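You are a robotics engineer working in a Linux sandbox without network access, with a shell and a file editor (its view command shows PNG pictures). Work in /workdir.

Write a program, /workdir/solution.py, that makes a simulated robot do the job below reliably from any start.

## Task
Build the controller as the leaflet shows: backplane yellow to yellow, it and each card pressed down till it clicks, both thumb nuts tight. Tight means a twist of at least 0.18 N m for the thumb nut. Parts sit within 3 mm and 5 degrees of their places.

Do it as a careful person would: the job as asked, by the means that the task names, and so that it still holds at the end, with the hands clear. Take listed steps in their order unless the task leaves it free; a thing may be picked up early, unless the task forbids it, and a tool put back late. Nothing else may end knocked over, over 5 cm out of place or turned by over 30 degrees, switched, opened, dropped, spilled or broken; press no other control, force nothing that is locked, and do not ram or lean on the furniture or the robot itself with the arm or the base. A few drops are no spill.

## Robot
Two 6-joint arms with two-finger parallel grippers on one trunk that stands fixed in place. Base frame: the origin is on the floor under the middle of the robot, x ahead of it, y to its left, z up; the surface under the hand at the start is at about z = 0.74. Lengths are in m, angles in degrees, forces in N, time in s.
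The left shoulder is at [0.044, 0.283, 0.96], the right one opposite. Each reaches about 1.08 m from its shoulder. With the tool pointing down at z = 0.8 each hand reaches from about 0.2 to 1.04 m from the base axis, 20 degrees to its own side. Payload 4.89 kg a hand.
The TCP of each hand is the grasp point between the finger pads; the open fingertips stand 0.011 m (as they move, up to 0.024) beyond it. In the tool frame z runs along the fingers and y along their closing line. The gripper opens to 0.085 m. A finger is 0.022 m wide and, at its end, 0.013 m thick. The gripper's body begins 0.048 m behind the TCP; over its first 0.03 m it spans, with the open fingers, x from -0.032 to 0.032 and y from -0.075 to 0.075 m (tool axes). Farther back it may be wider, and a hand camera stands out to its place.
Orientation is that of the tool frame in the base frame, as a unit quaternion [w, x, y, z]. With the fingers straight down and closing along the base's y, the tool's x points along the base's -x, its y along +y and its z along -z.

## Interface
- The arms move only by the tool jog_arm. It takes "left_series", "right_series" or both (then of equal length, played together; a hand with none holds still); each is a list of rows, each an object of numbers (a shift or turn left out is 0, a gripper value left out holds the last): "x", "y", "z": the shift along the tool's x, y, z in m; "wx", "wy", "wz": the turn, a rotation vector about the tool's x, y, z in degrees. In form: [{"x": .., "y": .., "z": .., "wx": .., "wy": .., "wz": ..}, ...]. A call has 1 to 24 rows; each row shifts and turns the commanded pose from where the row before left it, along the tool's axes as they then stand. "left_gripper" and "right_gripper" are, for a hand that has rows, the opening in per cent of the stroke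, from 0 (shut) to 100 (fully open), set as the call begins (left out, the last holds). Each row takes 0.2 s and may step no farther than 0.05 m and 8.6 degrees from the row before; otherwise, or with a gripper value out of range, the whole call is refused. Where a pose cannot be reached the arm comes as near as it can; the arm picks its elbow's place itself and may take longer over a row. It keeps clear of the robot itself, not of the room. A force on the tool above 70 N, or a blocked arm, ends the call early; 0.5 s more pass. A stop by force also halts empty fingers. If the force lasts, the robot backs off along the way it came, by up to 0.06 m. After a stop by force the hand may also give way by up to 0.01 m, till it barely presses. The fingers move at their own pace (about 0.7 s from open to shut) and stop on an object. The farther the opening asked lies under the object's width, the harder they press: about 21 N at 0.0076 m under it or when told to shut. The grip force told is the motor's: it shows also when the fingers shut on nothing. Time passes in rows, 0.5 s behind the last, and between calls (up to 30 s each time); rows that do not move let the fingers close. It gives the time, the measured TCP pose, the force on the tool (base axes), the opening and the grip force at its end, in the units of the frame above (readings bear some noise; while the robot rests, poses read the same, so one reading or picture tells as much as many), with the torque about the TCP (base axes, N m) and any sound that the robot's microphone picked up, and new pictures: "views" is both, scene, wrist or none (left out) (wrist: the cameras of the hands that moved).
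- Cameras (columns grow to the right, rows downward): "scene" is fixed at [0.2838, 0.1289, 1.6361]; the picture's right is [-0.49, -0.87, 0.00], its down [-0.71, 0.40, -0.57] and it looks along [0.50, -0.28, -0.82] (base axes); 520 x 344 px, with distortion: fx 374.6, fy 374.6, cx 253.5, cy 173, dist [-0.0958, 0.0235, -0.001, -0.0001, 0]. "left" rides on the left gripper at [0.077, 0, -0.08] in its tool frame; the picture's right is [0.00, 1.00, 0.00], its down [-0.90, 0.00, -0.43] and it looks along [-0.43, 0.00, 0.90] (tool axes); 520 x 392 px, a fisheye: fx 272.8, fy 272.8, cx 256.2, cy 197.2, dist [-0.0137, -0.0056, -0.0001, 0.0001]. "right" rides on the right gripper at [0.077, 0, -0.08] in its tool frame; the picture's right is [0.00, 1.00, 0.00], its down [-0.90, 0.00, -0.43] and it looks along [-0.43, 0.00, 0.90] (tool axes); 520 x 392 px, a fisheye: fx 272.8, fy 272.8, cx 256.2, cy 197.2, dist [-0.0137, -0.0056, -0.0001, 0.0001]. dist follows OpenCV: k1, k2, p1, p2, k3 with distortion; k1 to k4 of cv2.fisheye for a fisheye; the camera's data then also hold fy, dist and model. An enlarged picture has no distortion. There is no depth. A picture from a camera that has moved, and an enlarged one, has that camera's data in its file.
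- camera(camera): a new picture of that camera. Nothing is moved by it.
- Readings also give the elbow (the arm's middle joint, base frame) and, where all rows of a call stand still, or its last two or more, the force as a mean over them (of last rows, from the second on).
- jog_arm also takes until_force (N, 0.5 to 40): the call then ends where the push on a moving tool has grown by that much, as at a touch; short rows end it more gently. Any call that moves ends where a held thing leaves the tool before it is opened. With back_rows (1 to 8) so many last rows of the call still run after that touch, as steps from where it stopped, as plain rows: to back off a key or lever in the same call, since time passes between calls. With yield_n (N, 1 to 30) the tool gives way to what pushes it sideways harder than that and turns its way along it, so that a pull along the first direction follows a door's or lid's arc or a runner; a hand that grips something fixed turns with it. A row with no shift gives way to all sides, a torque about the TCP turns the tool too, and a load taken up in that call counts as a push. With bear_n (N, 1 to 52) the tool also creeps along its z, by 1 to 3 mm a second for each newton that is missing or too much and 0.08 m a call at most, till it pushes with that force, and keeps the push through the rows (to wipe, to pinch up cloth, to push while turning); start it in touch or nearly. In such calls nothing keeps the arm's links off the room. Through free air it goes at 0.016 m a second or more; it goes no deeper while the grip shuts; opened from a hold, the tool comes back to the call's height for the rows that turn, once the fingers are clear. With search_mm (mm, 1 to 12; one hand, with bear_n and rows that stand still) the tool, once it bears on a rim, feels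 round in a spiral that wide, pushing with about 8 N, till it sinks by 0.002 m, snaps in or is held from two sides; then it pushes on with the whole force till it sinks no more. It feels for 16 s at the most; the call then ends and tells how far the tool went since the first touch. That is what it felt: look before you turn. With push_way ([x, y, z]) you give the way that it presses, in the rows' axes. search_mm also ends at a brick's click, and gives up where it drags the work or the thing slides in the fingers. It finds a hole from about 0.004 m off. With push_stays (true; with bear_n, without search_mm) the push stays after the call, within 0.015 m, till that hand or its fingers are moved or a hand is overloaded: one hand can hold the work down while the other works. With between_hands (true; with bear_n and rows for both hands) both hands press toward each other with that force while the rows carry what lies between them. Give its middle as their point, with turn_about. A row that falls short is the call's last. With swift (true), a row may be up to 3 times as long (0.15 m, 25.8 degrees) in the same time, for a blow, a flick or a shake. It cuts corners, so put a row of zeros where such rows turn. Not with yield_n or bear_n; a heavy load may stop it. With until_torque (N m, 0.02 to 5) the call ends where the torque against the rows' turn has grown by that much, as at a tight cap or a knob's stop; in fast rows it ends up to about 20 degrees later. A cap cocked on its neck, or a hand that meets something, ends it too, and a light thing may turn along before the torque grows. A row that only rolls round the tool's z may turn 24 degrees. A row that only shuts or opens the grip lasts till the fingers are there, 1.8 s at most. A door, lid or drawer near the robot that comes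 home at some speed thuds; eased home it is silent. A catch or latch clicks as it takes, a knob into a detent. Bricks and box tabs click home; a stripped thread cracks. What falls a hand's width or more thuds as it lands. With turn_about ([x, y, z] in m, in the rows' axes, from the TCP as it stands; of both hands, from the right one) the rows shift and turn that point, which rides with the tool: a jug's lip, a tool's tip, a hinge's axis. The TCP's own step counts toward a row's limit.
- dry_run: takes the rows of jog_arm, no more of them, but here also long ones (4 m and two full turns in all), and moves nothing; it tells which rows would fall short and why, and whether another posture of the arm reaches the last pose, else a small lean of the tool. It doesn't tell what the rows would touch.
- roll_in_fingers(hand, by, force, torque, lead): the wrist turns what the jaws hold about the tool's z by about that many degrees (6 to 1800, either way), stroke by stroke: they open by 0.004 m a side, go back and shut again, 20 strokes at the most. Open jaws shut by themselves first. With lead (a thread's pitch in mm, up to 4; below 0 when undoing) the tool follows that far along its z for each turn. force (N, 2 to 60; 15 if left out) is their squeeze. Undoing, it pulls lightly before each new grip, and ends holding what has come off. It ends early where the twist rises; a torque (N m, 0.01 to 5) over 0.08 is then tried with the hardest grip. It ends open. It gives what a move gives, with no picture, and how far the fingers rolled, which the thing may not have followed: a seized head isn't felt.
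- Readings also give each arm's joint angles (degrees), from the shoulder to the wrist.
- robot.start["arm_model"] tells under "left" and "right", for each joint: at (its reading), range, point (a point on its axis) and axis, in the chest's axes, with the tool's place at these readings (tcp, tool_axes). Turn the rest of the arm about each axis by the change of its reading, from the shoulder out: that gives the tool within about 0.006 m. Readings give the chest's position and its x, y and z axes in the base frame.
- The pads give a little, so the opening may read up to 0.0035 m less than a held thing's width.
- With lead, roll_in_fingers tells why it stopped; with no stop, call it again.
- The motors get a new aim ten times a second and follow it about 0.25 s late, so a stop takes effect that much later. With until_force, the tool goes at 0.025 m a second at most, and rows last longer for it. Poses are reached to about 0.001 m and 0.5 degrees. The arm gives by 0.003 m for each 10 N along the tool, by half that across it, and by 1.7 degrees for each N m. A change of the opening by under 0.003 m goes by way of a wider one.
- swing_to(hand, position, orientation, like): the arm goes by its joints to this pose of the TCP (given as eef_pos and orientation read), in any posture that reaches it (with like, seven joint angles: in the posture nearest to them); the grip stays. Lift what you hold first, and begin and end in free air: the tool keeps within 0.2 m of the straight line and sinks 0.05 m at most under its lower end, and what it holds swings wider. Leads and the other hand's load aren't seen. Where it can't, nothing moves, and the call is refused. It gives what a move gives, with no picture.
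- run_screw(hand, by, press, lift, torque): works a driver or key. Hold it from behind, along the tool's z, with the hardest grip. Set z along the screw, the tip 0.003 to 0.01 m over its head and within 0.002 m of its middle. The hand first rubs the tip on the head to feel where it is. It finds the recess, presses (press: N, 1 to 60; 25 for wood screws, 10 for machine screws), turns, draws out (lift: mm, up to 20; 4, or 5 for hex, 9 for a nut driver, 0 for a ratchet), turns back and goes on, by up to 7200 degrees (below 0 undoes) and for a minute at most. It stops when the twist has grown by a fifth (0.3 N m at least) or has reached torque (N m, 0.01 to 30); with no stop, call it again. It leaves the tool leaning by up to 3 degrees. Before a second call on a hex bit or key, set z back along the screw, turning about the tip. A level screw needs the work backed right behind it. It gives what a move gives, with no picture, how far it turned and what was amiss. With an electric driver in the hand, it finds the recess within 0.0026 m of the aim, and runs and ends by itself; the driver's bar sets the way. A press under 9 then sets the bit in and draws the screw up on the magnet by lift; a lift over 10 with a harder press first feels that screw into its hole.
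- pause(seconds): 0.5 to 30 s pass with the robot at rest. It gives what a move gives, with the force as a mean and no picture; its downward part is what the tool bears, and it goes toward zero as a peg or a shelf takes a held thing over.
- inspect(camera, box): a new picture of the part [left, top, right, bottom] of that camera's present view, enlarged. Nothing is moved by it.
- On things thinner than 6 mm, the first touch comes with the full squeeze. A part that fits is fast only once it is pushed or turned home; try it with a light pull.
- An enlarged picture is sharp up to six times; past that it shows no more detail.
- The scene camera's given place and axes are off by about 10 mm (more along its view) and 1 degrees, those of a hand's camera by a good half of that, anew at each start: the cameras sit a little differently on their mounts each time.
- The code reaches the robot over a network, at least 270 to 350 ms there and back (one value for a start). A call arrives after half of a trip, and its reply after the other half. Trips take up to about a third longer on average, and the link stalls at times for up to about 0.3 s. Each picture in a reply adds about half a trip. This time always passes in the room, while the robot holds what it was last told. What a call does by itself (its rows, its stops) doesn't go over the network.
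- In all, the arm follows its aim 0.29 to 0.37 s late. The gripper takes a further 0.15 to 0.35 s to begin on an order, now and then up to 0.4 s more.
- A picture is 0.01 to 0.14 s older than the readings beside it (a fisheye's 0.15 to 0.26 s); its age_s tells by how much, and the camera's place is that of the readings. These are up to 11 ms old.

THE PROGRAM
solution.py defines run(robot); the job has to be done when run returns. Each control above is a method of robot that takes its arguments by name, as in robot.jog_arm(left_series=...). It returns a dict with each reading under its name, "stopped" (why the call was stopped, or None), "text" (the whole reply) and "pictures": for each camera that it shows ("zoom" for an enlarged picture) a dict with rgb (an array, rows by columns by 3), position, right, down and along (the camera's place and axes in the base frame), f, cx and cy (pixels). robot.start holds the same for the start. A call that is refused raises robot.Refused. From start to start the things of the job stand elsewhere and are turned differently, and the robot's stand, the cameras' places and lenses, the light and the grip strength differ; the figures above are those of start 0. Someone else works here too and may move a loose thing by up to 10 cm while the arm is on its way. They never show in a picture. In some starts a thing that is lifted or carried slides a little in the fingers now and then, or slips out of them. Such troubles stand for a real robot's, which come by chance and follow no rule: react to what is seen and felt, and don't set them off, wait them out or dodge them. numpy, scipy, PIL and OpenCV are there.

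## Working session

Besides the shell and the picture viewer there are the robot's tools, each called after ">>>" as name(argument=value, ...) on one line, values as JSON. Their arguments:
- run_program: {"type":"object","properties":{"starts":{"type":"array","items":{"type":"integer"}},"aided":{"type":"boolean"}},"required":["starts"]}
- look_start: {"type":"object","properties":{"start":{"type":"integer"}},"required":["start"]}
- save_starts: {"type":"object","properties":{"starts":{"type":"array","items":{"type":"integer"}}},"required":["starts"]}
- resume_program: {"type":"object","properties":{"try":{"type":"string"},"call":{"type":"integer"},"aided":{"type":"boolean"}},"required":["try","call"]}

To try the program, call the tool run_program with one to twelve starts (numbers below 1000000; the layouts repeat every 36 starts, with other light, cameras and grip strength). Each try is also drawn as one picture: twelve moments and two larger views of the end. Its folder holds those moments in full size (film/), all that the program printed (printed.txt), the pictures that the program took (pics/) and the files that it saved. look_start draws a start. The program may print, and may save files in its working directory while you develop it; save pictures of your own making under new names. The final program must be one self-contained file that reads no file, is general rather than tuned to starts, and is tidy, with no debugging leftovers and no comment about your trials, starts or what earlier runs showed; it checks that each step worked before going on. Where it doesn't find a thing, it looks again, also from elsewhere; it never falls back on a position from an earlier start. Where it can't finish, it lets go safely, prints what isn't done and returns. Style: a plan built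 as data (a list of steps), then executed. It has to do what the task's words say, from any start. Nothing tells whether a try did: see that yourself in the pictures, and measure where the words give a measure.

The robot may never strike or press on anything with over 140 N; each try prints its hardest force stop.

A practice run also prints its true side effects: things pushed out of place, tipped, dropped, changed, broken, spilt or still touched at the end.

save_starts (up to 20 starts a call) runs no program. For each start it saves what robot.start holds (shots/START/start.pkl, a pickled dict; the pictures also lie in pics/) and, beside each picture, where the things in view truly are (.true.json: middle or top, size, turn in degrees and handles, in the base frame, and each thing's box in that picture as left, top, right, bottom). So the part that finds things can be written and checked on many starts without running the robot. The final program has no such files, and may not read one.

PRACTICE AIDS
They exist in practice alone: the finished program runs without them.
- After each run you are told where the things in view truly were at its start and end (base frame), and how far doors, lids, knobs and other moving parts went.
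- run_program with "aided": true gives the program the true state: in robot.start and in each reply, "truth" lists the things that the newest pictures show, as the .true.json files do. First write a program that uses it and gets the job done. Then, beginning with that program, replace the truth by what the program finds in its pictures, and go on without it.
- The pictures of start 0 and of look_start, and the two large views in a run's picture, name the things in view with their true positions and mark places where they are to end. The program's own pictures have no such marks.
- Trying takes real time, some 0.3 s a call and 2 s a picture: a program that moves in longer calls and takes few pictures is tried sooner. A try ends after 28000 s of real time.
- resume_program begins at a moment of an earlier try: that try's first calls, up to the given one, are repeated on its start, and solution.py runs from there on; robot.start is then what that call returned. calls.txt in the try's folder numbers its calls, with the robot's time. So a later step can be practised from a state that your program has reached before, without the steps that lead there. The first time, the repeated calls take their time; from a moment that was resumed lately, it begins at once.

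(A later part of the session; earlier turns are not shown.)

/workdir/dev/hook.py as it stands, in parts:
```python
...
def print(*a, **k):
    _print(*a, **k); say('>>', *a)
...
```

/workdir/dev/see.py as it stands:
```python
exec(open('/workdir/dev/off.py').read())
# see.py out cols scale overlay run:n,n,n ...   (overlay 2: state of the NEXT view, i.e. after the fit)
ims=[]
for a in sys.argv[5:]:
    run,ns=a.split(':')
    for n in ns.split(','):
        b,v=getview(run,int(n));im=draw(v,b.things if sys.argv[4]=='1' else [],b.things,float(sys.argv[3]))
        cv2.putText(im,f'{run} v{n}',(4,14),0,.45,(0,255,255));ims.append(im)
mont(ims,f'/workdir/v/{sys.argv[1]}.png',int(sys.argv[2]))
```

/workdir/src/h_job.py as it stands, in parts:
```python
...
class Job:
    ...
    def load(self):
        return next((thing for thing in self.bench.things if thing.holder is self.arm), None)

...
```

```bash
cd /workdir && cut -c1-200 runs/028_start0/log.txt | sed 's/np.float64//g' | grep -v "find " | sed -n 1,135p | grep -v "fit .*sup 0.[789]" | head -120
```

```text
[14 28s v5] == lay thumb nut left lean 5 w 27 from [905.  67. 740.] yaw -0 tilt 0 to [786. -30. 740.] yaw 0 tilt 0 (2s)
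[16 62s v6]   fit thumb nut  [ 2.1  0.6 -0.   0.   0.  -0. ] sup 0.66 col 0.96 err [ 0.   1.1 -0.2] yaw 49.0 tilt 0
[23 80s v7]   grip 0 Ft [-0.6 -0.2  0.5] M [ 1.9 -6.1 -2.2] w 26.7
[27 89s v7]   touch 7.0 short F [-1.1  0.1 -0.6]
[28 91s v7]   grip 40 Ft [ 0.1  0.2 -0.4] M [-0.7  1.3 -0.9] w 39.9
[29 93s v7] == lay thumb nut left lean 20 w 27 from [991.  96. 740.] yaw -0 tilt 0 to [876. 258. 740.] yaw 0 tilt 0 (10s)
[39 125s v9]   grip 0 Ft [ 0.4  0.7 -1.3] M [ 0.3  1.9 -1.2] w 26.4
[43 135s v9]   touch 6.7 short F [-0.4  0.   1.3]
[44 137s v9]   grip 40 Ft [ 0.1 -0.5 -0.4] M [-1.1  2.6  0.4] w 40.5
[45 139s v9] == install backplane right lean 0 w 38 from [ 705. -487.  740.] yaw -53 tilt 0 to [ 725. -175.  751.] yaw 119 tilt 0 (3s)
[56 173s v11]   grip 0 Ft [-1.  -0.7 -0.5] M [-2.8 -4.6 -1. ] w 38.3
[65 198s v13]    ! heard: snap
[65 198s v13]   touch 3.0 short F [-2.   1.5 -1.4]
[65 198s v13]   ease False Ft [1.  2.3 1.4] M [ 9.9 -1.3 -1. ] w 38.3
[65 198s v13]   down at 1.0
[66 200s v13]   grip 43 Ft [-0.2  0.2 -0.1] M [ 2.3 -2.1 -0. ] w 42.8
[67 202s v13] == install red card right lean 0 w 12 from [739. 132. 745.] yaw -90 tilt 0 to [ 760. -236.  754.] yaw 119 tilt 0 (0s)
[76 225s v15]   grip 0 Ft [-1.1 -1.1 -0.5] M [ 3. -3. -1.] w 12.3
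[82 242s v16]   touch -0.4 short F [-1.5  1.8  0.2]
[88 253s v16]   ease True Ft [-0.6  0.6  0.4] M [-0.4 -1.4  2. ] w 12.2
[90 256s v16]   down at 13.0
[91 258s v16]   grip 16 Ft [ 1.2  0.1 -0.1] M [-2.2 -0.1 -1. ] w 15.9
[96 268s v16]    ! heard: snap
[96 268s v16]   touch 7.8 short F [ 0.7 -0.6 -0.3]
[96 268s v16]   ease False Ft [-0.3 -0.9  0.3] M [ 0.9  0.5 -0. ] w 0.0
[96 268s v16]   down at 1.8
[97 270s v16]   pressed red card latched 2
[97 270s v16] == install blue card right lean 20 w 12 from [740. 235. 745.] yaw -90 tilt 0 to [ 746. -212.  754.] yaw 119 tilt 0 (0s)
[106 291s v18]   grip 0 Ft [ 0.3 -0.4 -0.4] M [ 1.4 -1.   7.9] w 11.9
[113 310s v19]   down at 13.1
[114 312s v19]   grip 16 Ft [-0.4  0.3  0.4] M [ 0.3 -4.   2.2] w 16.0
[119 322s v19]   touch 9.0 short F [ 0.3 -0.1  1.1]
[121 325s v19]    ! heard: snap
[121 325s v19]   ease False Ft [ 2.1  0.7 -3.1] M [-0.5  0.9 -1. ] w 0.0
[121 325s v19]   down at 2.9
[122 327s v19]   pressed blue card latched 3
[122 327s v19] == install white card right lean 0 w 12 from [741.  64. 745.] yaw -90 tilt 0 to [ 733. -187.  754.] yaw 119 tilt 0 (0s)
[131 351s v21]   grip 0 Ft [ 0.3 -0.2  0.2] M [2. 1. 3.] w 12.1
[139 371s v22]   down at 13.0
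[140 372s v22]   grip 16 Ft [0.4 0.5 0.4] M [0.8 0.5 5. ] w 16.1
[145 382s v22]    ! heard: snap
[145 382s v22]   touch 7.6 short F [ 1.   0.1 -0.5]
[145 382s v22]   ease False Ft [-0.9 -0.4  0.5] M [0.8 2.7 1. ] w 0.1
[145 382s v22]   down at 1.6
[146 384s v22]   pressed white card latched 4
[146 384s v22] == install green card right lean 0 w 12 from [741.  98. 745.] yaw -90 tilt 0 to [ 719. -162.  754.] yaw 119 tilt 0 (0s)
[155 406s v24]   grip 0 Ft [ 0.2 -0.6 -0.9] M [ 2. -2. -2.] w 11.9
[162 424s v25]   down at 12.8
[163 426s v25]   grip 16 Ft [ 0.4  0.2 -0.5] M [-1.4  0.4 -0. ] w 16.4
[168 436s v25]    ! heard: snap
[168 436s v25]   touch 7.3 short F [-0.4  0.7 -0.3]
[168 436s v25]   ease False Ft [0.  0.8 0.3] M [-1.4  0.4  2. ] w 0.1
[168 436s v25]   down at 1.3
[169 438s v25]   pressed green card latched 5
[169 438s v25] == install green card left lean 0 w 12 from [741. 200. 745.] yaw -90 tilt 0 to [ 706. -138.  754.] yaw 119 tilt 0 (0s)
[179 461s v27]   grip 0 Ft [-0.1  0.2  0.2] M [ 3.  1. -2.] w 11.9
[186 480s v28]   down at 13.0
[187 482s v28]   grip 16 Ft [0.1 0.8 0.3] M [-0.6  3.1 -2. ] w 16.3
[192 492s v28]    ! heard: snap
[192 492s v28]   touch 7.9 short F [0.3 0.1 0.5]
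[192 492s v28]   ease False Ft [ 0.3  0.1 -0.5] M [-2.3  2.1 -0. ] w 0.0
[192 492s v28]   down at 2.1
[193 494s v28]   pressed green card latched 6
[193 494s v28] == install yellow card left lean 0 w 12 from [740. 167. 745.] yaw -90 tilt 0 to [ 691. -113.  754.] yaw 119 tilt 0 (0s)
[202 514s v30]   grip 0 Ft [-0.9  0.3  0. ] M [-3.  1.  1.] w 12.1
[209 532s v31]   down at 13.0
[210 534s v31]   grip 16 Ft [-0.8  0.7  0.3] M [-0.4 -1.4  1. ] w 16.0
[215 544s v31]    ! heard: snap
[215 544s v31]   touch 8.2 short F [-0.7 -0.9  0.4]
[215 544s v31]   ease False Ft [-1.   0.4 -0.4] M [0.3 3.6 4. ] w 0.0
[215 544s v31]   down at 2.4
[216 546s v31]   pressed yellow card latched 7
[216 546s v31] == install air filter right lean 0 w 8 from [ 859. -356.  745.] yaw -90 tilt 0 to [662. -60. 748.] yaw 119 tilt 0 (0s)
[226 570s v33]   grip 0 Ft [-0.  -0.3 -0.6] M [-1.  0. -3.] w 8.0
[237 602s v35]   down at 18.0
[238 604s v35]   grip 12 Ft [-0.3  0.6 -0. ] M [ 0.5 -0.9  3. ] w 11.9
[243 616s v35]   touch 5.6 short F [-1.4 -0.3  1.4]
[249 626s v35]   ease False Ft [ 0.9 -2.3 -9.1] M [ 2.9 -3.  -0.7] w 0.0
[249 626s v35]   down at -0.3
[250 628s v35]   pressed air filter latched 7
[250 628s v35] == install fan cassette right lean 0 w 12 from [ 862. -405.  745.] yaw -90 tilt 0 to [675. -81. 748.] yaw 119 tilt 0 (0s)
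[259 647s v37]   grip 0 Ft [ 0.  -0.4  0.4] M [-3. -3. -2.] w 11.9
[267 671s v39]   touch 2.7 short F [ 0.2  0.  -0.3]
[273 682s v39]   ease True Ft [-0.3 -1.1  1.1] M [13.6 -1.6  7.9] w 11.9
[274 684s v39]   down at 17.9
[275 686s v39]   grip 16 Ft [-1.2 -0.5  0. ] M [ 1.7  1.  -1. ] w 16.5
[280 698s v39]   touch 6.0 short F [-0.3  0.1 -0.4]
[285 707s v39]   ease False Ft [-0.5 -3.2 -8.2] M [ 5.1 -2.9  5. ] w 0.0
[285 707s v39]   down at 0.1
[286 709s v39]   pressed fan cassette latched 7
[286 709s v39] == install retaining bar right lean 0 w 18 from [ 883. -137.  740.] yaw -77 tilt 0 to [ 713. -151.  842.] yaw -61 tilt 0 (0s)
```

```bash
cd /workdir && cut -c1-200 runs/028_start0/log.txt | sed 's/np.float64//g' | awk '/== install retaining/{f=1} f' | head -110
```

```text
[286 709s v39] == install retaining bar right lean 0 w 18 from [ 883. -137.  740.] yaw -77 tilt 0 to [ 713. -151.  842.] yaw -61 tilt 0 (0s)
[289 713s v40]   fit retaining bar  [-0.4  1.8 -0.  -0.   0.   0. ] sup 0.98 col 1.00 err [-0.2 -0.3 -0.2] yaw -0.0 tilt 0
[293 723s v41]   fit retaining bar  [ 1.1  0.9 -0.  -0.  -0.  -0.1] sup 0.95 col 0.94 err [ 1.  -1.2 -0.2] yaw -0.1 tilt 0
[296 730s v41]   grip 0 Ft [ 1.2 -1.2 -1.4] M [ 7.7 -2.3  1. ] w 17.9
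[301 739s v42]   fit cage  [ 0.6  0.   0.   0.  -0.  -0.1] sup 0.81 col 0.00 err [ 0.8 -0.2  0.3] yaw -0.0 tilt 0
[301 739s v42]   fit retaining bar HELD [-0.1 -0.1  1.7 -0.   0.9 -0.1] sup 0.87 col 0.13 err [1.1 0.2 2.5] yaw 0.0 tilt 0
[304 748s v42]   touch 9.0 short F [-1.   0.2  0.1]
[310 759s v42]   ease False Ft [ 0.2 -2.8 -8.4] M [ 3.4 14.5 -1.1] w 17.9
[310 759s v42]   down at 2.4
[311 761s v42]   grip 28 Ft [ 0.6 -0.4  0.4] M [-1.8  1.3  0. ] w 28.1
[312 763s v42] == install thumb nut right lean 0 w 27 from [786. -30. 740.] yaw -0 tilt 0 to [ 773. -259.  858.] yaw 119 tilt 0 (0s)
[315 768s v43]   fit thumb nut  [ 1.7 -0.2  0.  -0.   0.  -0. ] sup 0.71 col 0.97 err [ 0.6 -0.4 -0.2] yaw 49.0 tilt 0
[319 778s v44]   fit thumb nut  [ 0.4  0.1 -0.   0.  -0.   0. ] sup 0.70 col 0.95 err [ 0.9 -0.3 -0.2] yaw 49.0 tilt 0
[322 786s v44]   grip 0 Ft [ 0.1  0.6 -0.1] M [-0.7  2.7 -1. ] w 26.4
[326 794s v45]   fit cage  [ 0.8 -0.7  0.   0.   0.   0.1] sup 0.84 col 0.75 err [1.  0.9 0.3] yaw 0.1 tilt 0
[326 794s v45]   fit thumb nut HELD [ 0.9  1.5  2.7  1.8 -1.   0. ] sup 0.94 col 0.98 err [-1.6  0.4  3.5] yaw 48.0 tilt 1
[328 799s v45]   touch 7.0 short F [-0.6  1.2  0.4]
[334 810s v45]   ease False Ft [ 1.4 -1.2 -9. ] M [0.2 6.  4. ] w 26.4
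[334 810s v45]   down at 1.1
[336 876s v45]    ! fingers rolled: 1050.0
[337 940s v45]    ! fingers rolled: 900.0
[338 964s v45]    ! fingers rolled: 39.0 stopped: the twist at the wrist rose to the torque asked for
[339 965s v45]   grip 40 Ft [ 0.3 -0.4 -0.3] M [ 1.3 -0.6 -2. ] w 39.7
[340 967s v45] >> Trouble: the thumb nut did not come tight.
[351 983s v50]     ranked [(1.1), (1.07), (1.07), (1.07), (1.04), (1.02)] 7s
[351 983s v50]     ranked [(1.07), (1.07), (1.06), (1.06), (1.06), (1.06)] 1s
[351 983s v50]   guesses thumb nut at [ 773.3 -257.5  790. ]: ['[ 771. -256.  853.] yaw 178 tilt 2'] 23s
[361 1022s v55]     ranked [(0.8), (0.8), (0.75), (0.62), (0.53), (0.47)] 1s
[361 1022s v55]   confirm thumb nut True [ 771. -256.  852.] yaw 178 tilt 3 holder None err [-0.3 -0.4  0. ] yaw -49.0 tilt 0 1s
[361 1022s v55] == install thumb nut right lean 3 w 27 from [ 771. -256.  852.] yaw 178 tilt 3 to [ 773. -256.  858.] yaw -120 tilt 0 (0s)
[367 1037s v56]   grip 0 Ft [ 0.  -0.2 -0.1] M [-11.5  -3.9  -1.4] w 26.7
[369 1042s v56]    ! stopped in row 12 (right hand): the held thing left the tool; the commanded pose is now the measured one
[369 1042s v56] >> Trouble: the part slipped out of the fingers.
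[380 1058s v61]     ranked [(1.04), (1.03), (1.01), (1.0), (1.0), (1.0)] 4s
[380 1058s v61]     ranked [(1.07), (1.06), (1.06), (1.05), (1.04), (1.03)] 1s
[380 1058s v61]   guesses thumb nut at [ 772.2 -256.7  790. ]: ['[ 777. -259.  853.] yaw 75 tilt 4'] 18s
[390 1091s v66]     ranked [(0.76), (0.76), (0.65), (0.58), (0.49), (0.47)] 1s
[390 1091s v66]   confirm thumb nut True [ 778. -258.  853.] yaw 75 tilt 1 holder None err [-0.3 -0.3  0.3] yaw 26.0 tilt 0 1s
[390 1091s v66] == install thumb nut right lean 1 w 27 from [ 778. -258.  853.] yaw 75 tilt 1 to [ 773. -257.  858.] yaw 19 tilt 0 (0s)
[396 1105s v67]   grip 0 Ft [ 1.1 -0.4 -0.2] M [-4.5 -2.9 -3.1] w 26.6
[398 1108s v67]    ! stopped in row 4 (right hand): the held thing left the tool; the commanded pose is now the measured one
[398 1108s v67] >> Trouble: the part slipped out of the fingers.
[409 1125s v72]     ranked [(1.06), (1.06), (1.06), (1.06), (1.04), (1.03)] 4s
[409 1125s v72]     ranked [(1.06), (1.05), (1.05), (1.05), (1.04), (1.03)] 1s
[409 1125s v72]   guesses thumb nut at [ 776.4 -257.1  790. ]: ['[ 778. -259.  852.] yaw 19 tilt 0'] 18s
[419 1159s v77]     ranked [(0.76), (0.76), (0.65), (0.59), (0.57), (0.47)] 1s
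[419 1159s v77]   confirm thumb nut True [ 777. -258.  852.] yaw 19 tilt 3 holder None err [ 0.4  0.6 -0.3] yaw -30.2 tilt 0 1s
[419 1159s v77] == install thumb nut right lean 3 w 27 from [ 777. -258.  852.] yaw 19 tilt 3 to [ 773. -257.  858.] yaw 99 tilt 0 (0s)
[425 1174s v78]   grip 0 Ft [-0.7  0.7 -0.5] M [-7.9 -1.2  0. ] w 27.0
[429 1181s v79]   fit cage  [-2.7 -3.5  0.   0.   0.  -1.8] sup 0.47 col 0.29 err [ 3.6  5.1 -5.7] yaw -2.0 tilt 3
[432 1187s v79]    ! heard: thud stopped in row 8 (right hand): the held thing left the tool; the commanded pose is now the measured one
[432 1187s v79] >> Trouble: the part slipped out of the fingers.
[442 1201s v84]     ranked [(1.0), (1.0), (0.99), (0.99), (0.96), (0.94)] 6s
[442 1201s v84]     ranked [(1.01), (1.01), (1.0), (0.99), (0.99), (0.93)] 1s
[442 1201s v84]   guesses thumb nut at [ 692.2 -230.8  790. ]: ['[ 713. -273.  853.] yaw 94 tilt 2'] 25s
[452 1243s v89]     ranked [(0.76), (0.76), (0.69), (0.59), (0.55), (0.49)] 2s
[452 1243s v89]   confirm thumb nut True [ 713. -273.  853.] yaw 94 tilt 4 holder None err [ 0.  -0.8 -0.4] yaw -5.9 tilt 0 2s
[452 1243s v89] == install thumb nut right lean 4 w 27 from [ 713. -273.  853.] yaw 94 tilt 4 to [ 773. -257.  858.] yaw 99 tilt 0 (0s)
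[458 1257s v90]   grip 0 Ft [-0.3 -1.5 -0.7] M [-5.9  1.6 -0.3] w 26.3
[461 1261s v91]   fit cage  [-4.8 -1.6 -0.  -0.  -0.   0. ] sup 0.49 col 0.75 err [ 0.9 -1.8 -4.8] yaw 0.8 tilt 2
[462 1264s v91]    ! stopped in row 4 (right hand): the held thing left the tool; the commanded pose is now the measured one
[462 1264s v91] >> Trouble: the part slipped out of the fingers.
[473 1280s v96]     ranked [(1.13), (1.12), (1.11), (1.11), (1.1), (1.09)] 5s
[473 1280s v96]     ranked [(1.14), (1.12), (1.12), (1.09), (1.09), (1.06)] 2s
[473 1280s v96]   guesses thumb nut at [ 773.4 -256.9  790. ]: ['[ 777. -265.  853.] yaw 76 tilt 2'] 26s
[483 1322s v101]     ranked [(0.85), (0.85), (0.63), (0.59), (0.52), (0.5)] 1s
[483 1322s v101]   confirm thumb nut True [ 777. -264.  853.] yaw 76 tilt 2 holder None err [-0.8  0.6  0.2] yaw -27.8 tilt 0 1s
[483 1322s v101] == install thumb nut right lean 2 w 27 from [ 777. -264.  853.] yaw 76 tilt 2 to [ 773. -257.  858.] yaw 139 tilt 0 (0s)
[489 1337s v102]   grip 0 Ft [-0.7 -1.5 -0.3] M [-0.5 -1.3  1. ] w 26.4
[493 1344s v103]   fit cage  [-5.3 -2.8  0.  -0.   0.  -0.2] sup 0.50 col 0.74 err [ 1.2  3.  -5.7] yaw -0.6 tilt 3
[494 1348s v103]    ! stopped in row 4 (right hand): the held thing left the tool; the commanded pose is now the measured one
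[494 1348s v103] >> Trouble: the part slipped out of the fingers.
[505 1363s v108]     ranked [(1.06), (1.06), (1.06), (1.06), (1.05), (1.05)] 5s
[505 1363s v108]     ranked [(1.07), (1.07), (1.07), (1.07), (1.06), (1.06)] 2s
[505 1363s v108]   guesses thumb nut at [ 773.9 -255.7  790. ]: ['[ 783. -263.  852.] yaw 78 tilt 2'] 22s
[515 1401s v113]     ranked [(0.81), (0.81), (0.66), (0.58), (0.56), (0.49)] 2s
[515 1401s v113]   confirm thumb nut True [ 783. -262.  853.] yaw 78 tilt 1 holder None err [-0.3 -0.3 -0.1] yaw -86.6 tilt 0 2s
[515 1401s v113] == install thumb nut right lean 1 w 27 from [ 783. -262.  853.] yaw 78 tilt 1 to [ 774. -256.  858.] yaw 79 tilt 0 (0s)
[521 1415s v114]   grip 0 Ft [ 0.1  2.6 -1.7] M [-2.1 -1.9  4. ] w 25.9
[525 1420s v115]   fit cage  [-2.7 -3.8 -0.  -0.  -0.  -1.7] sup 0.48 col 0.32 err [ 0.4  5.2 -5.8] yaw -1.8 tilt 3
[528 1428s v115]    ! heard: thud stopped in row 8 (right hand): the held thing left the tool; the commanded pose is now the measured one
[528 1428s v115] >> Trouble: the part slipped out of the fingers.
[538 1442s v120]     ranked [(1.17), (1.16), (1.16), (1.15), (1.14), (1.13)] 6s
[538 1442s v120]     ranked [(1.17), (1.17), (1.17), (1.16), (1.16), (1.16)] 2s
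[538 1442s v120]   guesses thumb nut at [ 691.8 -230.4  790. ]: ['[ 712. -268.  853.] yaw 131 tilt 1'] 31s
[548 1487s v125]     ranked [(0.86), (0.86), (0.66), (0.62), (0.58), (0.5)] 2s
[548 1487s v125]   confirm thumb nut True [ 711. -267.  853.] yaw 131 tilt 2 holder None err [ 0.3 -0.5 -0.2] yaw -30.5 tilt 0 2s
[548 1487s v125] == install thumb nut right lean 2 w 27 from [ 711. -267.  853.] yaw 131 tilt 2 to [ 774. -256.  858.] yaw 139 tilt 0 (0s)
[554 1501s v126]   grip 0 Ft [ 0.9 -1.5  0.5] M [ 2.7 -2.4  1. ] w 26.3
[558 1506s v127]   fit cage  [-3.9 -4.5  0.  -0.   0.  -1.8] sup 0.52 col 0.98 err [ 0.1 -1.8 -4.7] yaw 0.3 tilt 2
[558 1506s v127]   fit thumb nut HELD [ 0.6  0.4 -2.9 -0.2  0.3  0. ] sup 0.91 col 0.99 err [-1.1  0.3  0.9] yaw -24.8 tilt 2
[560 1512s v127]   touch 8.4 short F [-0.6  0.7 -8.9]
[566 1522s v127]   ease True Ft [-1.  -2.7  6.6] M [ 7.7 -5.4  4.1] w 26.0
[567 1524s v127]   touch 5.8 short F [ 1.7 -1.1 -9.2]
[573 1534s v127]   ease True Ft [0.5 0.8 0.5] M [ 9.  -0.4 -3.9] w 26.0
[574 1536s v127]   touch 2.5 short F [ 1.1 -0.1 -6.5]
[580 1546s v127]   ease True Ft [-0.3 -0.4 -2.5] M [ 4.2  3.8 -2. ] w 26.0
[580 1546s v127]   down at -7.7
[583 1550s v128]   fit cage  [-2.7 -1.  -0.  -0.   0.   0. ] sup 0.51 col 0.74 err [ 0.2  0.3 -4.8] yaw 0.3 tilt 2
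[583 1550s v128]   fit thumb nut HELD [ 0.1  0.1 -3.2 -0.2  0.3  0. ] sup 0.94 col 0.98 err [-1.1  0.1 -0.4] yaw -25.7 tilt 2
[585 1555s v128]   touch 11.5 short F [ -0.3   1.4 -10. ]
[591 1566s v128]   ease True Ft [-3.  -1.5  6.2] M [ 6.8 -4.3 -2.9] w 26.0
[592 1567s v128]   touch 7.2 short F [ 1.2 -2.6 -7.7]
[598 1578s v128]   ease True Ft [ 2.4 -2.5  3.9] M [1.2 3.9 1. ] w 26.0
[599 1579s v128]   touch 6.7 short F [-0.1 -0.2 -7.5]
[605 1590s v128]   ease True Ft [ 1.3  0.5 -3.8] M [-1.9  3.1  7. ] w 26.0
[606 1591s v128]   touch 6.8 short F [ 0.6  0.4 -7.6]
[612 1602s v128]   ease True Ft [ 0.6  0.2 -3.2] M [-3.   0.1 -0. ] w 26.0
[613 1603s v128]   touch 6.8 short F [ 1.1  2.1 -7.2]
[619 1614s v128]   ease True Ft [-0.1 -0.8 -2.3] M [ 2.  -0.1  0. ] w 26.0
```

```bash
cd /workdir && cut -c1-200 runs/028_start7/log.txt | sed 's/np.float64//g' | grep -v "find \|ranked" | grep "==\|>>\|confirm\|guesses\|strays\|stopped\|pressed\|pop" | head -50
```

```text
[14 28s v5] == drag cage right lean 0 w 12 from [ 843. -166.  740.] yaw 11 tilt 0 to [ 783. -166.  740.] yaw 11 tilt 0 (5s)
[27 92s v8] == install backplane right lean 0 w 38 from [ 746. -491.  740.] yaw -89 tilt 0 to [ 758. -171.  751.] yaw 12 tilt 0 (4s)
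[47 150s v12] == install red card left lean 0 w 12 from [739. 182. 745.] yaw -90 tilt 0 to [ 688. -185.  754.] yaw 12 tilt 0 (0s)
[72 211s v15]   pressed red card latched 2
[72 211s v15] == install blue card left lean 5 w 12 from [739. 284. 745.] yaw -90 tilt 0 to [ 716. -179.  754.] yaw 12 tilt 0 (0s)
[95 265s v18]   pressed blue card latched 3
[95 265s v18] == install white card right lean 0 w 12 from [740. 114. 745.] yaw -90 tilt 0 to [ 742. -173.  754.] yaw 12 tilt 0 (0s)
[128 338s v21]   pressed white card latched 4
[128 338s v21] == install green card right lean 0 w 12 from [740. 147. 745.] yaw -90 tilt 0 to [ 770. -167.  754.] yaw 12 tilt 0 (0s)
[159 402s v24]   pressed green card latched 5
[159 402s v24] == install green card left lean 15 w 12 from [738. 248. 745.] yaw -90 tilt 0 to [ 797. -162.  754.] yaw 12 tilt 0 (0s)
[183 458s v27]   pressed green card latched 6
[183 458s v27] == install yellow card right lean 15 w 12 from [739. 215. 745.] yaw -90 tilt 0 to [ 824. -155.  754.] yaw 12 tilt 0 (0s)
[220 540s v30]   pressed yellow card latched 7
[220 540s v30] == install air filter right lean 0 w 8 from [ 859. -305.  745.] yaw -90 tilt 0 to [ 885. -142.  748.] yaw 12 tilt 0 (0s)
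[302 708s v39]   pressed air filter latched 7
[302 708s v39] == install fan cassette right lean 0 w 12 from [ 860. -355.  745.] yaw -90 tilt 0 to [ 859. -148.  748.] yaw 12 tilt 0 (0s)
[334 780s v43]   pressed fan cassette latched 7
[334 780s v43] == install retaining bar left lean 15 w 18 from [935. 166. 740.] yaw 100 tilt 0 to [ 784. -164.  842.] yaw -168 tilt 0 (0s)
[367 855s v46] == install thumb nut right lean 0 w 27 from [758.  42. 740.] yaw -0 tilt 0 to [ 663. -190.  858.] yaw -8 tilt 0 (0s)
[408 1092s v49]    ! fingers rolled: 28.0 stopped: the twist at the wrist rose to the torque asked for
[410 1095s v49] >> Trouble: the thumb nut did not come tight.
[420 1111s v54]   guesses thumb nut at [ 663.  -191.1  790. ]: ['[ 663. -191.  853.] yaw 75 tilt 2'] 18s
[430 1145s v59]   confirm thumb nut True [ 663. -191.  852.] yaw 75 tilt 3 holder None err [0.2 0.3 0.1] yaw 38.2 tilt 0 1s
[430 1145s v59] == install thumb nut right lean 3 w 27 from [ 663. -191.  852.] yaw 75 tilt 3 to [ 663. -191.  858.] yaw 72 tilt 0 (0s)
[498 1281s v68]    ! heard: pop, thud stopped in row 14 (right hand): the held thing left the tool; the commanded pose is now the measured one
[498 1281s v68] >> Trouble: the part slipped out of the fingers.
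[508 1295s v73]   guesses thumb nut at [ 776.  -386.2  790. ]: ['[ 773. -352.  837.] yaw 166 tilt 77', '[ 790. -333.  817.] yaw 51 tilt 101', '[ 784. -352.  826.] yaw 28 tilt 72'] 26s
[518 1337s v78]   confirm thumb nut False [ 770. -354.  843.] yaw 170 tilt 81 holder None err [-37.6 161.2  45.7] yaw 84.2 tilt 90 2s
[528 1354s v83]   confirm thumb nut False [ 796. -335.  816.] yaw 36 tilt 96 holder None err [-13.6 166.5  16.9] yaw -50.4 tilt 90 2s
[538 1372s v88]   confirm thumb nut False [ 789. -350.  823.] yaw 26 tilt 74 holder None err [-20.9 164.4  27.3] yaw -60.0 tilt 90 2s
[548 1392s v92]   strays [array([ 753.4, -389.9,  740. ]), array([1079.9,  103.6,  740. ]), array([1112.9,   81.1,  740. ])]
[559 1412s v97]   guesses thumb nut at [ 753.4 -389.9  790. ]: ['[ 787. -333.  818.] yaw 26 tilt 99', '[ 781. -340.  840.] yaw -3 tilt 102'] 28s
[569 1456s v102]   confirm thumb nut False [ 786. -335.  822.] yaw 19 tilt 97 holder None err [-21.8 166.6  23.3] yaw -66.6 tilt 90 2s
[579 1474s v107]   confirm thumb nut False [ 781. -339.  834.] yaw -4 tilt 94 holder None err [-27.8 162.2  35.7] yaw 89.9 tilt 90 2s
[580 1480s v107] >> Trouble: the right arm was held up (out of reach).
[591 1497s v112]   guesses thumb nut at [ 780.2 -345.8  790. ]: ['[ 789. -333.  820.] yaw 179 tilt 93'] 23s
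[601 1536s v117]   confirm thumb nut False [ 789. -334.  819.] yaw 178 tilt 93 holder None err [-19.3 167.4  20.2] yaw -88.4 tilt 90 2s
[611 1556s v121]   strays [array([ 753.6, -392.2,  740. ]), array([1085.7,  107.9,  740. ]), array([1115.5,   80.2,  740. ])]
[622 1577s v126]   guesses thumb nut at [ 753.6 -392.2  790. ]: ['[ 799. -341.  822.] yaw 75 tilt 124', '[ 777. -355.  837.] yaw 179 tilt 90'] 26s
[632 1619s v131]   confirm thumb nut False [ 798. -345.  824.] yaw 75 tilt 127 holder None err [-15.4 163.   21.4] yaw -10.6 tilt 90 2s
[642 1636s v136]   confirm thumb nut False [ 773. -355.  835.] yaw 180 tilt 88 holder None err [-35.1 160.3  36.9] yaw -86.4 tilt 90 2s
[643 1642s v136] >> Trouble: the right arm was held up (out of reach).
[654 1659s v141]   guesses thumb nut at [ 772.9 -347.7  790. ]: ['[ 788. -334.  818.] yaw -2 tilt 91', '[ 724. -414.  848.] yaw 165 tilt 102', '[ 774. -347.  838.] yaw 179 tilt 96'] 25s
[664 1700s v146]   confirm thumb nut False [ 789. -340.  817.] yaw -0 tilt 92 holder None err [-19.4 161.6  18.7] yaw -86.3 tilt 90 2s
[674 1717s v151]   confirm thumb nut False [ 727. -414.  851.] yaw 166 tilt 102 holder None err [-80.2 100.7  52. ] yaw 80.0 tilt 90 2s
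[684 1734s v156]   confirm thumb nut False [ 773. -346.  840.] yaw 176 tilt 89 holder None err [-34.7 169.2  42.5] yaw -89.8 tilt 90 2s
[694 1754s v160]   strays [array([ 754., -390.,  740.]), array([1082.1,  106. ,  740. ]), array([1113.5,   81.9,  740. ])]
[705 1775s v165]   guesses thumb nut at [ 754. -390.  790.]: ['[ 798. -341.  823.] yaw 42 tilt 138', '[ 776. -353.  833.] yaw -94 tilt 84'] 28s
[715 1818s v170]   confirm thumb nut False [ 795. -337.  827.] yaw 41 tilt 140 holder None err [-16.9 171.9  23.4] yaw -44.8 tilt 90 1s
```

```bash
cd /workdir && grep -n "connector\|CONNECT\|43" dev/src_ctx4/f_plan.py | head; grep -n "def grasp" -A32 dev/src_ctx4/h_job.py | head -70; python3 dev/see.py a 2 1 1 028_start3:14 028_start12:20,22,23
```

```text
37:BY_CONNECTORS = Hold(either_way((0, -2, 2.8)), 38.3, 43, 43, 95, 25)
46:ON_CONNECTOR = Hold(either_way((14, -6, 11.2)), 0, 0, 0, 25, 25)
50:    Step("backplane", BACKPLANE, BY_CONNECTORS, -28, 11, 4, "click"),
154:    def grasp(self, move):
155-        self.reach_for(move)
156-        arm, thing = self.arm, move.thing
157-        arm.grip(0)
158-        if not -4 < arm.width - move.hold.width < 2:
159-            arm.grip(move.hold.opening)
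160-            raise Trouble(f"the fingers missed the {thing.name}")
161-        thing.pose = thing.pose @ pose(yaw=move.spin)
162-        thing.hand_to(arm)
163-        thing.pose = inv(move.grasp)
164-
165-    def let_go(self, thing, opening, holder=None):
166-        self.arm.grip(opening)
167-        thing.hand_to(holder)
168-        self.arm.move(raised(self.arm.T, HOVER), step=8)
169-
170-    # ---- putting
171-
172-    def lay_down(self, move, goal):
173-        target = goal @ inv(move.thing.pose)
174-        self.travel(target)
175-        self.creep(raised(target, 8))
176-        self.arm.feel(raised(target, -4), 3, 1.5)
177-        self.let_go(move.thing, move.hold.opening)
178-        move.thing.pose = on_table(move.thing.pose)
179-
180-    def ease(self, latched):
181-        """Presses down by small steps and gives way sideways. Tells whether nothing snapped or held it up."""
182-        arm = self.arm
183-        for _ in range(9):
184-            if self.latched > latched or arm.force[2] > PRESS:
185-                return False
186-            aside = arm.force[:2] * 0.2 * (1 - 1 / max(1, norm(arm.force[:2])))
```

View /workdir/v/a.png

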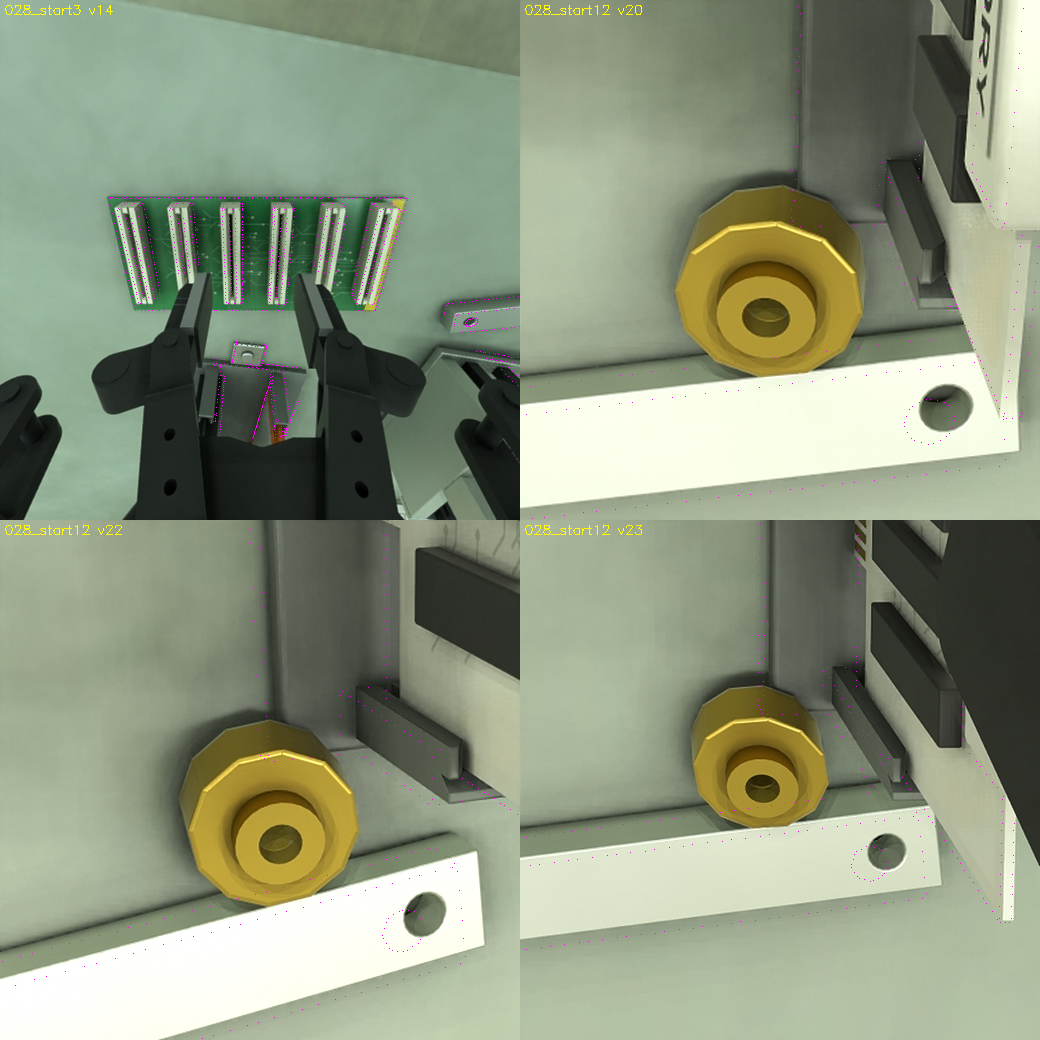

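```bash
cd /workdir && cut -c1-200 runs/028_start7/log.txt | sed 's/np.float64//g' | awk '/== install air filter/{f=1} /== install fan/{f=0} f'; grep -n "roll_in" -A3 runs/028_start7/calls.txt | head -20
```

```text
[220 540s v30] == install air filter right lean 0 w 8 from [ 859. -305.  745.] yaw -90 tilt 0 to [ 885. -142.  748.] yaw 12 tilt 0 (0s)
[223 546s v31]   fit cassette stand  [ 0.1  1.5 -0.  -0.  -0.  -0.1] sup 0.87 col 0.83 err [  0.2  24.7 -32.5] yaw 0.0 tilt 0
[226 552s v32]   fit air filter  [-0.3 -0.1  0.2 -0.   0.   0. ] sup 0.92 col 0.97 err [ 0.2  0.  -0.1] yaw 0.0 tilt 0
[229 559s v32]   grip 0 Ft [ 0.4  0.  -0.5] M [ 4.  1. -6.] w 8.2
[232 566s v33]   fit cage  [-0.2  0.4  0.  -0.   0.1  0.1] sup 0.91 col 0.12 err [-0.9  0.2  0.3] yaw 0.1 tilt 0
[235 577s v34]   fit cage  [-0.3 -1.1  0.   0.  -0.   0.1] sup 0.89 col 0.00 err [-1.  -0.9  0.3] yaw 0.2 tilt 0
[235 577s v34]   fit air filter HELD [ 0.2  0.3  0.3  0.3 -0.  -0.2] sup 0.87 col 0.84 err [-2.1  1.1  3.3] yaw -0.1 tilt 4
[237 583s v34]   touch 8.8 short F [ 0.1 -0.5  1.3]
[242 593s v34]   ease False Ft [-1.9  0.3 -6.3] M [-2.8  3.5 -1. ] w 8.2
[242 593s v34]   down at 53.0
[245 596s v35]   fit cage  [ 0.6 -0.3  0.   0.  -0.  -0. ] sup 0.89 col 0.00 err [-0.4 -1.   0.3] yaw 0.1 tilt 0
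[245 596s v35]   fit air filter HELD [-0.2 -9.9 -2.6 -6.5  0.1  0.1] sup 0.86 col 0.82 err [ 0.5 -3.6  1.8] yaw 0.3 tilt 4
[247 603s v35]   touch 5.4 short F [0.8 0.1 0.4]
[251 610s v35]   ease False Ft [-0.6  0.2 -5.3] M [ -3.8 -25.4  -0.6] w 8.2
[251 610s v35]   down at 50.2
[254 613s v36]   fit cage  [-0.8  1.4  0.   0.  -0.  -0.1] sup 0.83 col 0.00 err [-1.5  0.2  0.3] yaw 0.1 tilt 0
[254 613s v36]   fit air filter HELD [ 0.   0.8 -0.3  0.3 -0.1  0.1] sup 0.83 col 0.69 err [ 0.1 -1.6  0.4] yaw 0.2 tilt 3
[256 619s v36]   touch 6.4 short F [-0.8 -1.1  0.5]
[261 628s v36]   ease False Ft [-0.2  0.7 -5.7] M [ -0.3 -29.6  -5. ] w 8.2
[261 628s v36]   down at 50.4
[264 632s v37]   fit cage  [ 0.5 -1.2 -0.  -0.   0.   0.2] sup 0.87 col 0.00 err [-0.7 -0.9  0.2] yaw 0.3 tilt 0
[264 632s v37]   fit air filter HELD [-0.1  0.   0.1  0.1  0.1  0. ] sup 0.85 col 0.67 err [-0.8 -2.1 -0.2] yaw 0.1 tilt 2
[266 638s v37]   touch 4.2 short F [0.3 0.7 0.3]
[269 644s v37]   ease False Ft [ 0.7 -1.3 -5.2] M [  8.9 -21.4  -8.9] w 8.2
[269 644s v37]   down at 49.7
[272 647s v38]   fit cage  [ 0.2 -0.1 -0.  -0.   0.  -0.1] sup 0.89 col 0.00 err [-0.5 -1.   0.2] yaw 0.2 tilt 0
[272 647s v38]   fit air filter HELD [ 0.2  0.2  0.   0.2 -0.1  0.1] sup 0.87 col 0.67 err [ 0.  -2.7 -0.3] yaw 0.3 tilt 2
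[274 654s v38]   touch 5.1 short F [-0.2  0.6  0.4]
[277 659s v38]   ease False Ft [-0.2  1.4 -5.2] M [ -4.3 -29.5  -3.6] w 8.2
[277 659s v38]   down at 50.2
[280 663s v39]   fit cage  [-0.3  0.5  0.   0.  -0.   0. ] sup 0.88 col 0.00 err [-1.  -0.5  0.3] yaw 0.2 tilt 0
[280 663s v39]   fit air filter HELD [-0.2  1.3 -0.1  1.   0.1 -0. ] sup 0.86 col 0.69 err [-1.1 -1.6  0.6] yaw 0.2 tilt 2
[282 669s v39]   touch 3.0 short F [-0.4  0.3 -0.9]
[288 680s v39]   ease True Ft [ 2.3 -1.3  0. ] M [ 0.4 16.5 -2. ] w 8.2
[289 683s v39]   down at 17.8
[290 684s v39]   grip 12 Ft [-0.1  0.9  0.9] M [0.8 1.2 0.9] w 11.8
[295 695s v39]   touch 6.5 short F [0.7 0.3 1.1]
[301 706s v39]   ease False Ft [ 0.4  1.4 -9.7] M [-5.1 -0.1 -3. ] w 0.0
[301 706s v39]   down at 0.5
[302 708s v39]   pressed air filter latched 7
406:406 1002.6 s roll_in_fingers
407:407 1067.8 s roll_in_fingers
408:408 1091.9 s roll_in_fingers
409-409 1093.3 s jog_arm
410-410 1095.3 s jog_arm
411-411 1098.6 s jog_arm
```

```bash
cd /workdir && python3 dev/see.py a 2 1 1 028_start7:34,35,36 028_start0:35 && python3 - <<'EOF'
import pickle
d=pickle.load(open('/workdir/runs/028_start7/view034.pkl','rb'))
for t in d['truth']:
    if 'filter' in t['name']: print(t)
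EOF
```

```text
{'name': 'air filter', 'centre': [0.887, -0.143, 0.851], 'size': [0.008, 0.1, 0.094], 'yaw': 12.0, 'tilt': 4, 'foot_top_z': [0.801, 0.901]}
```

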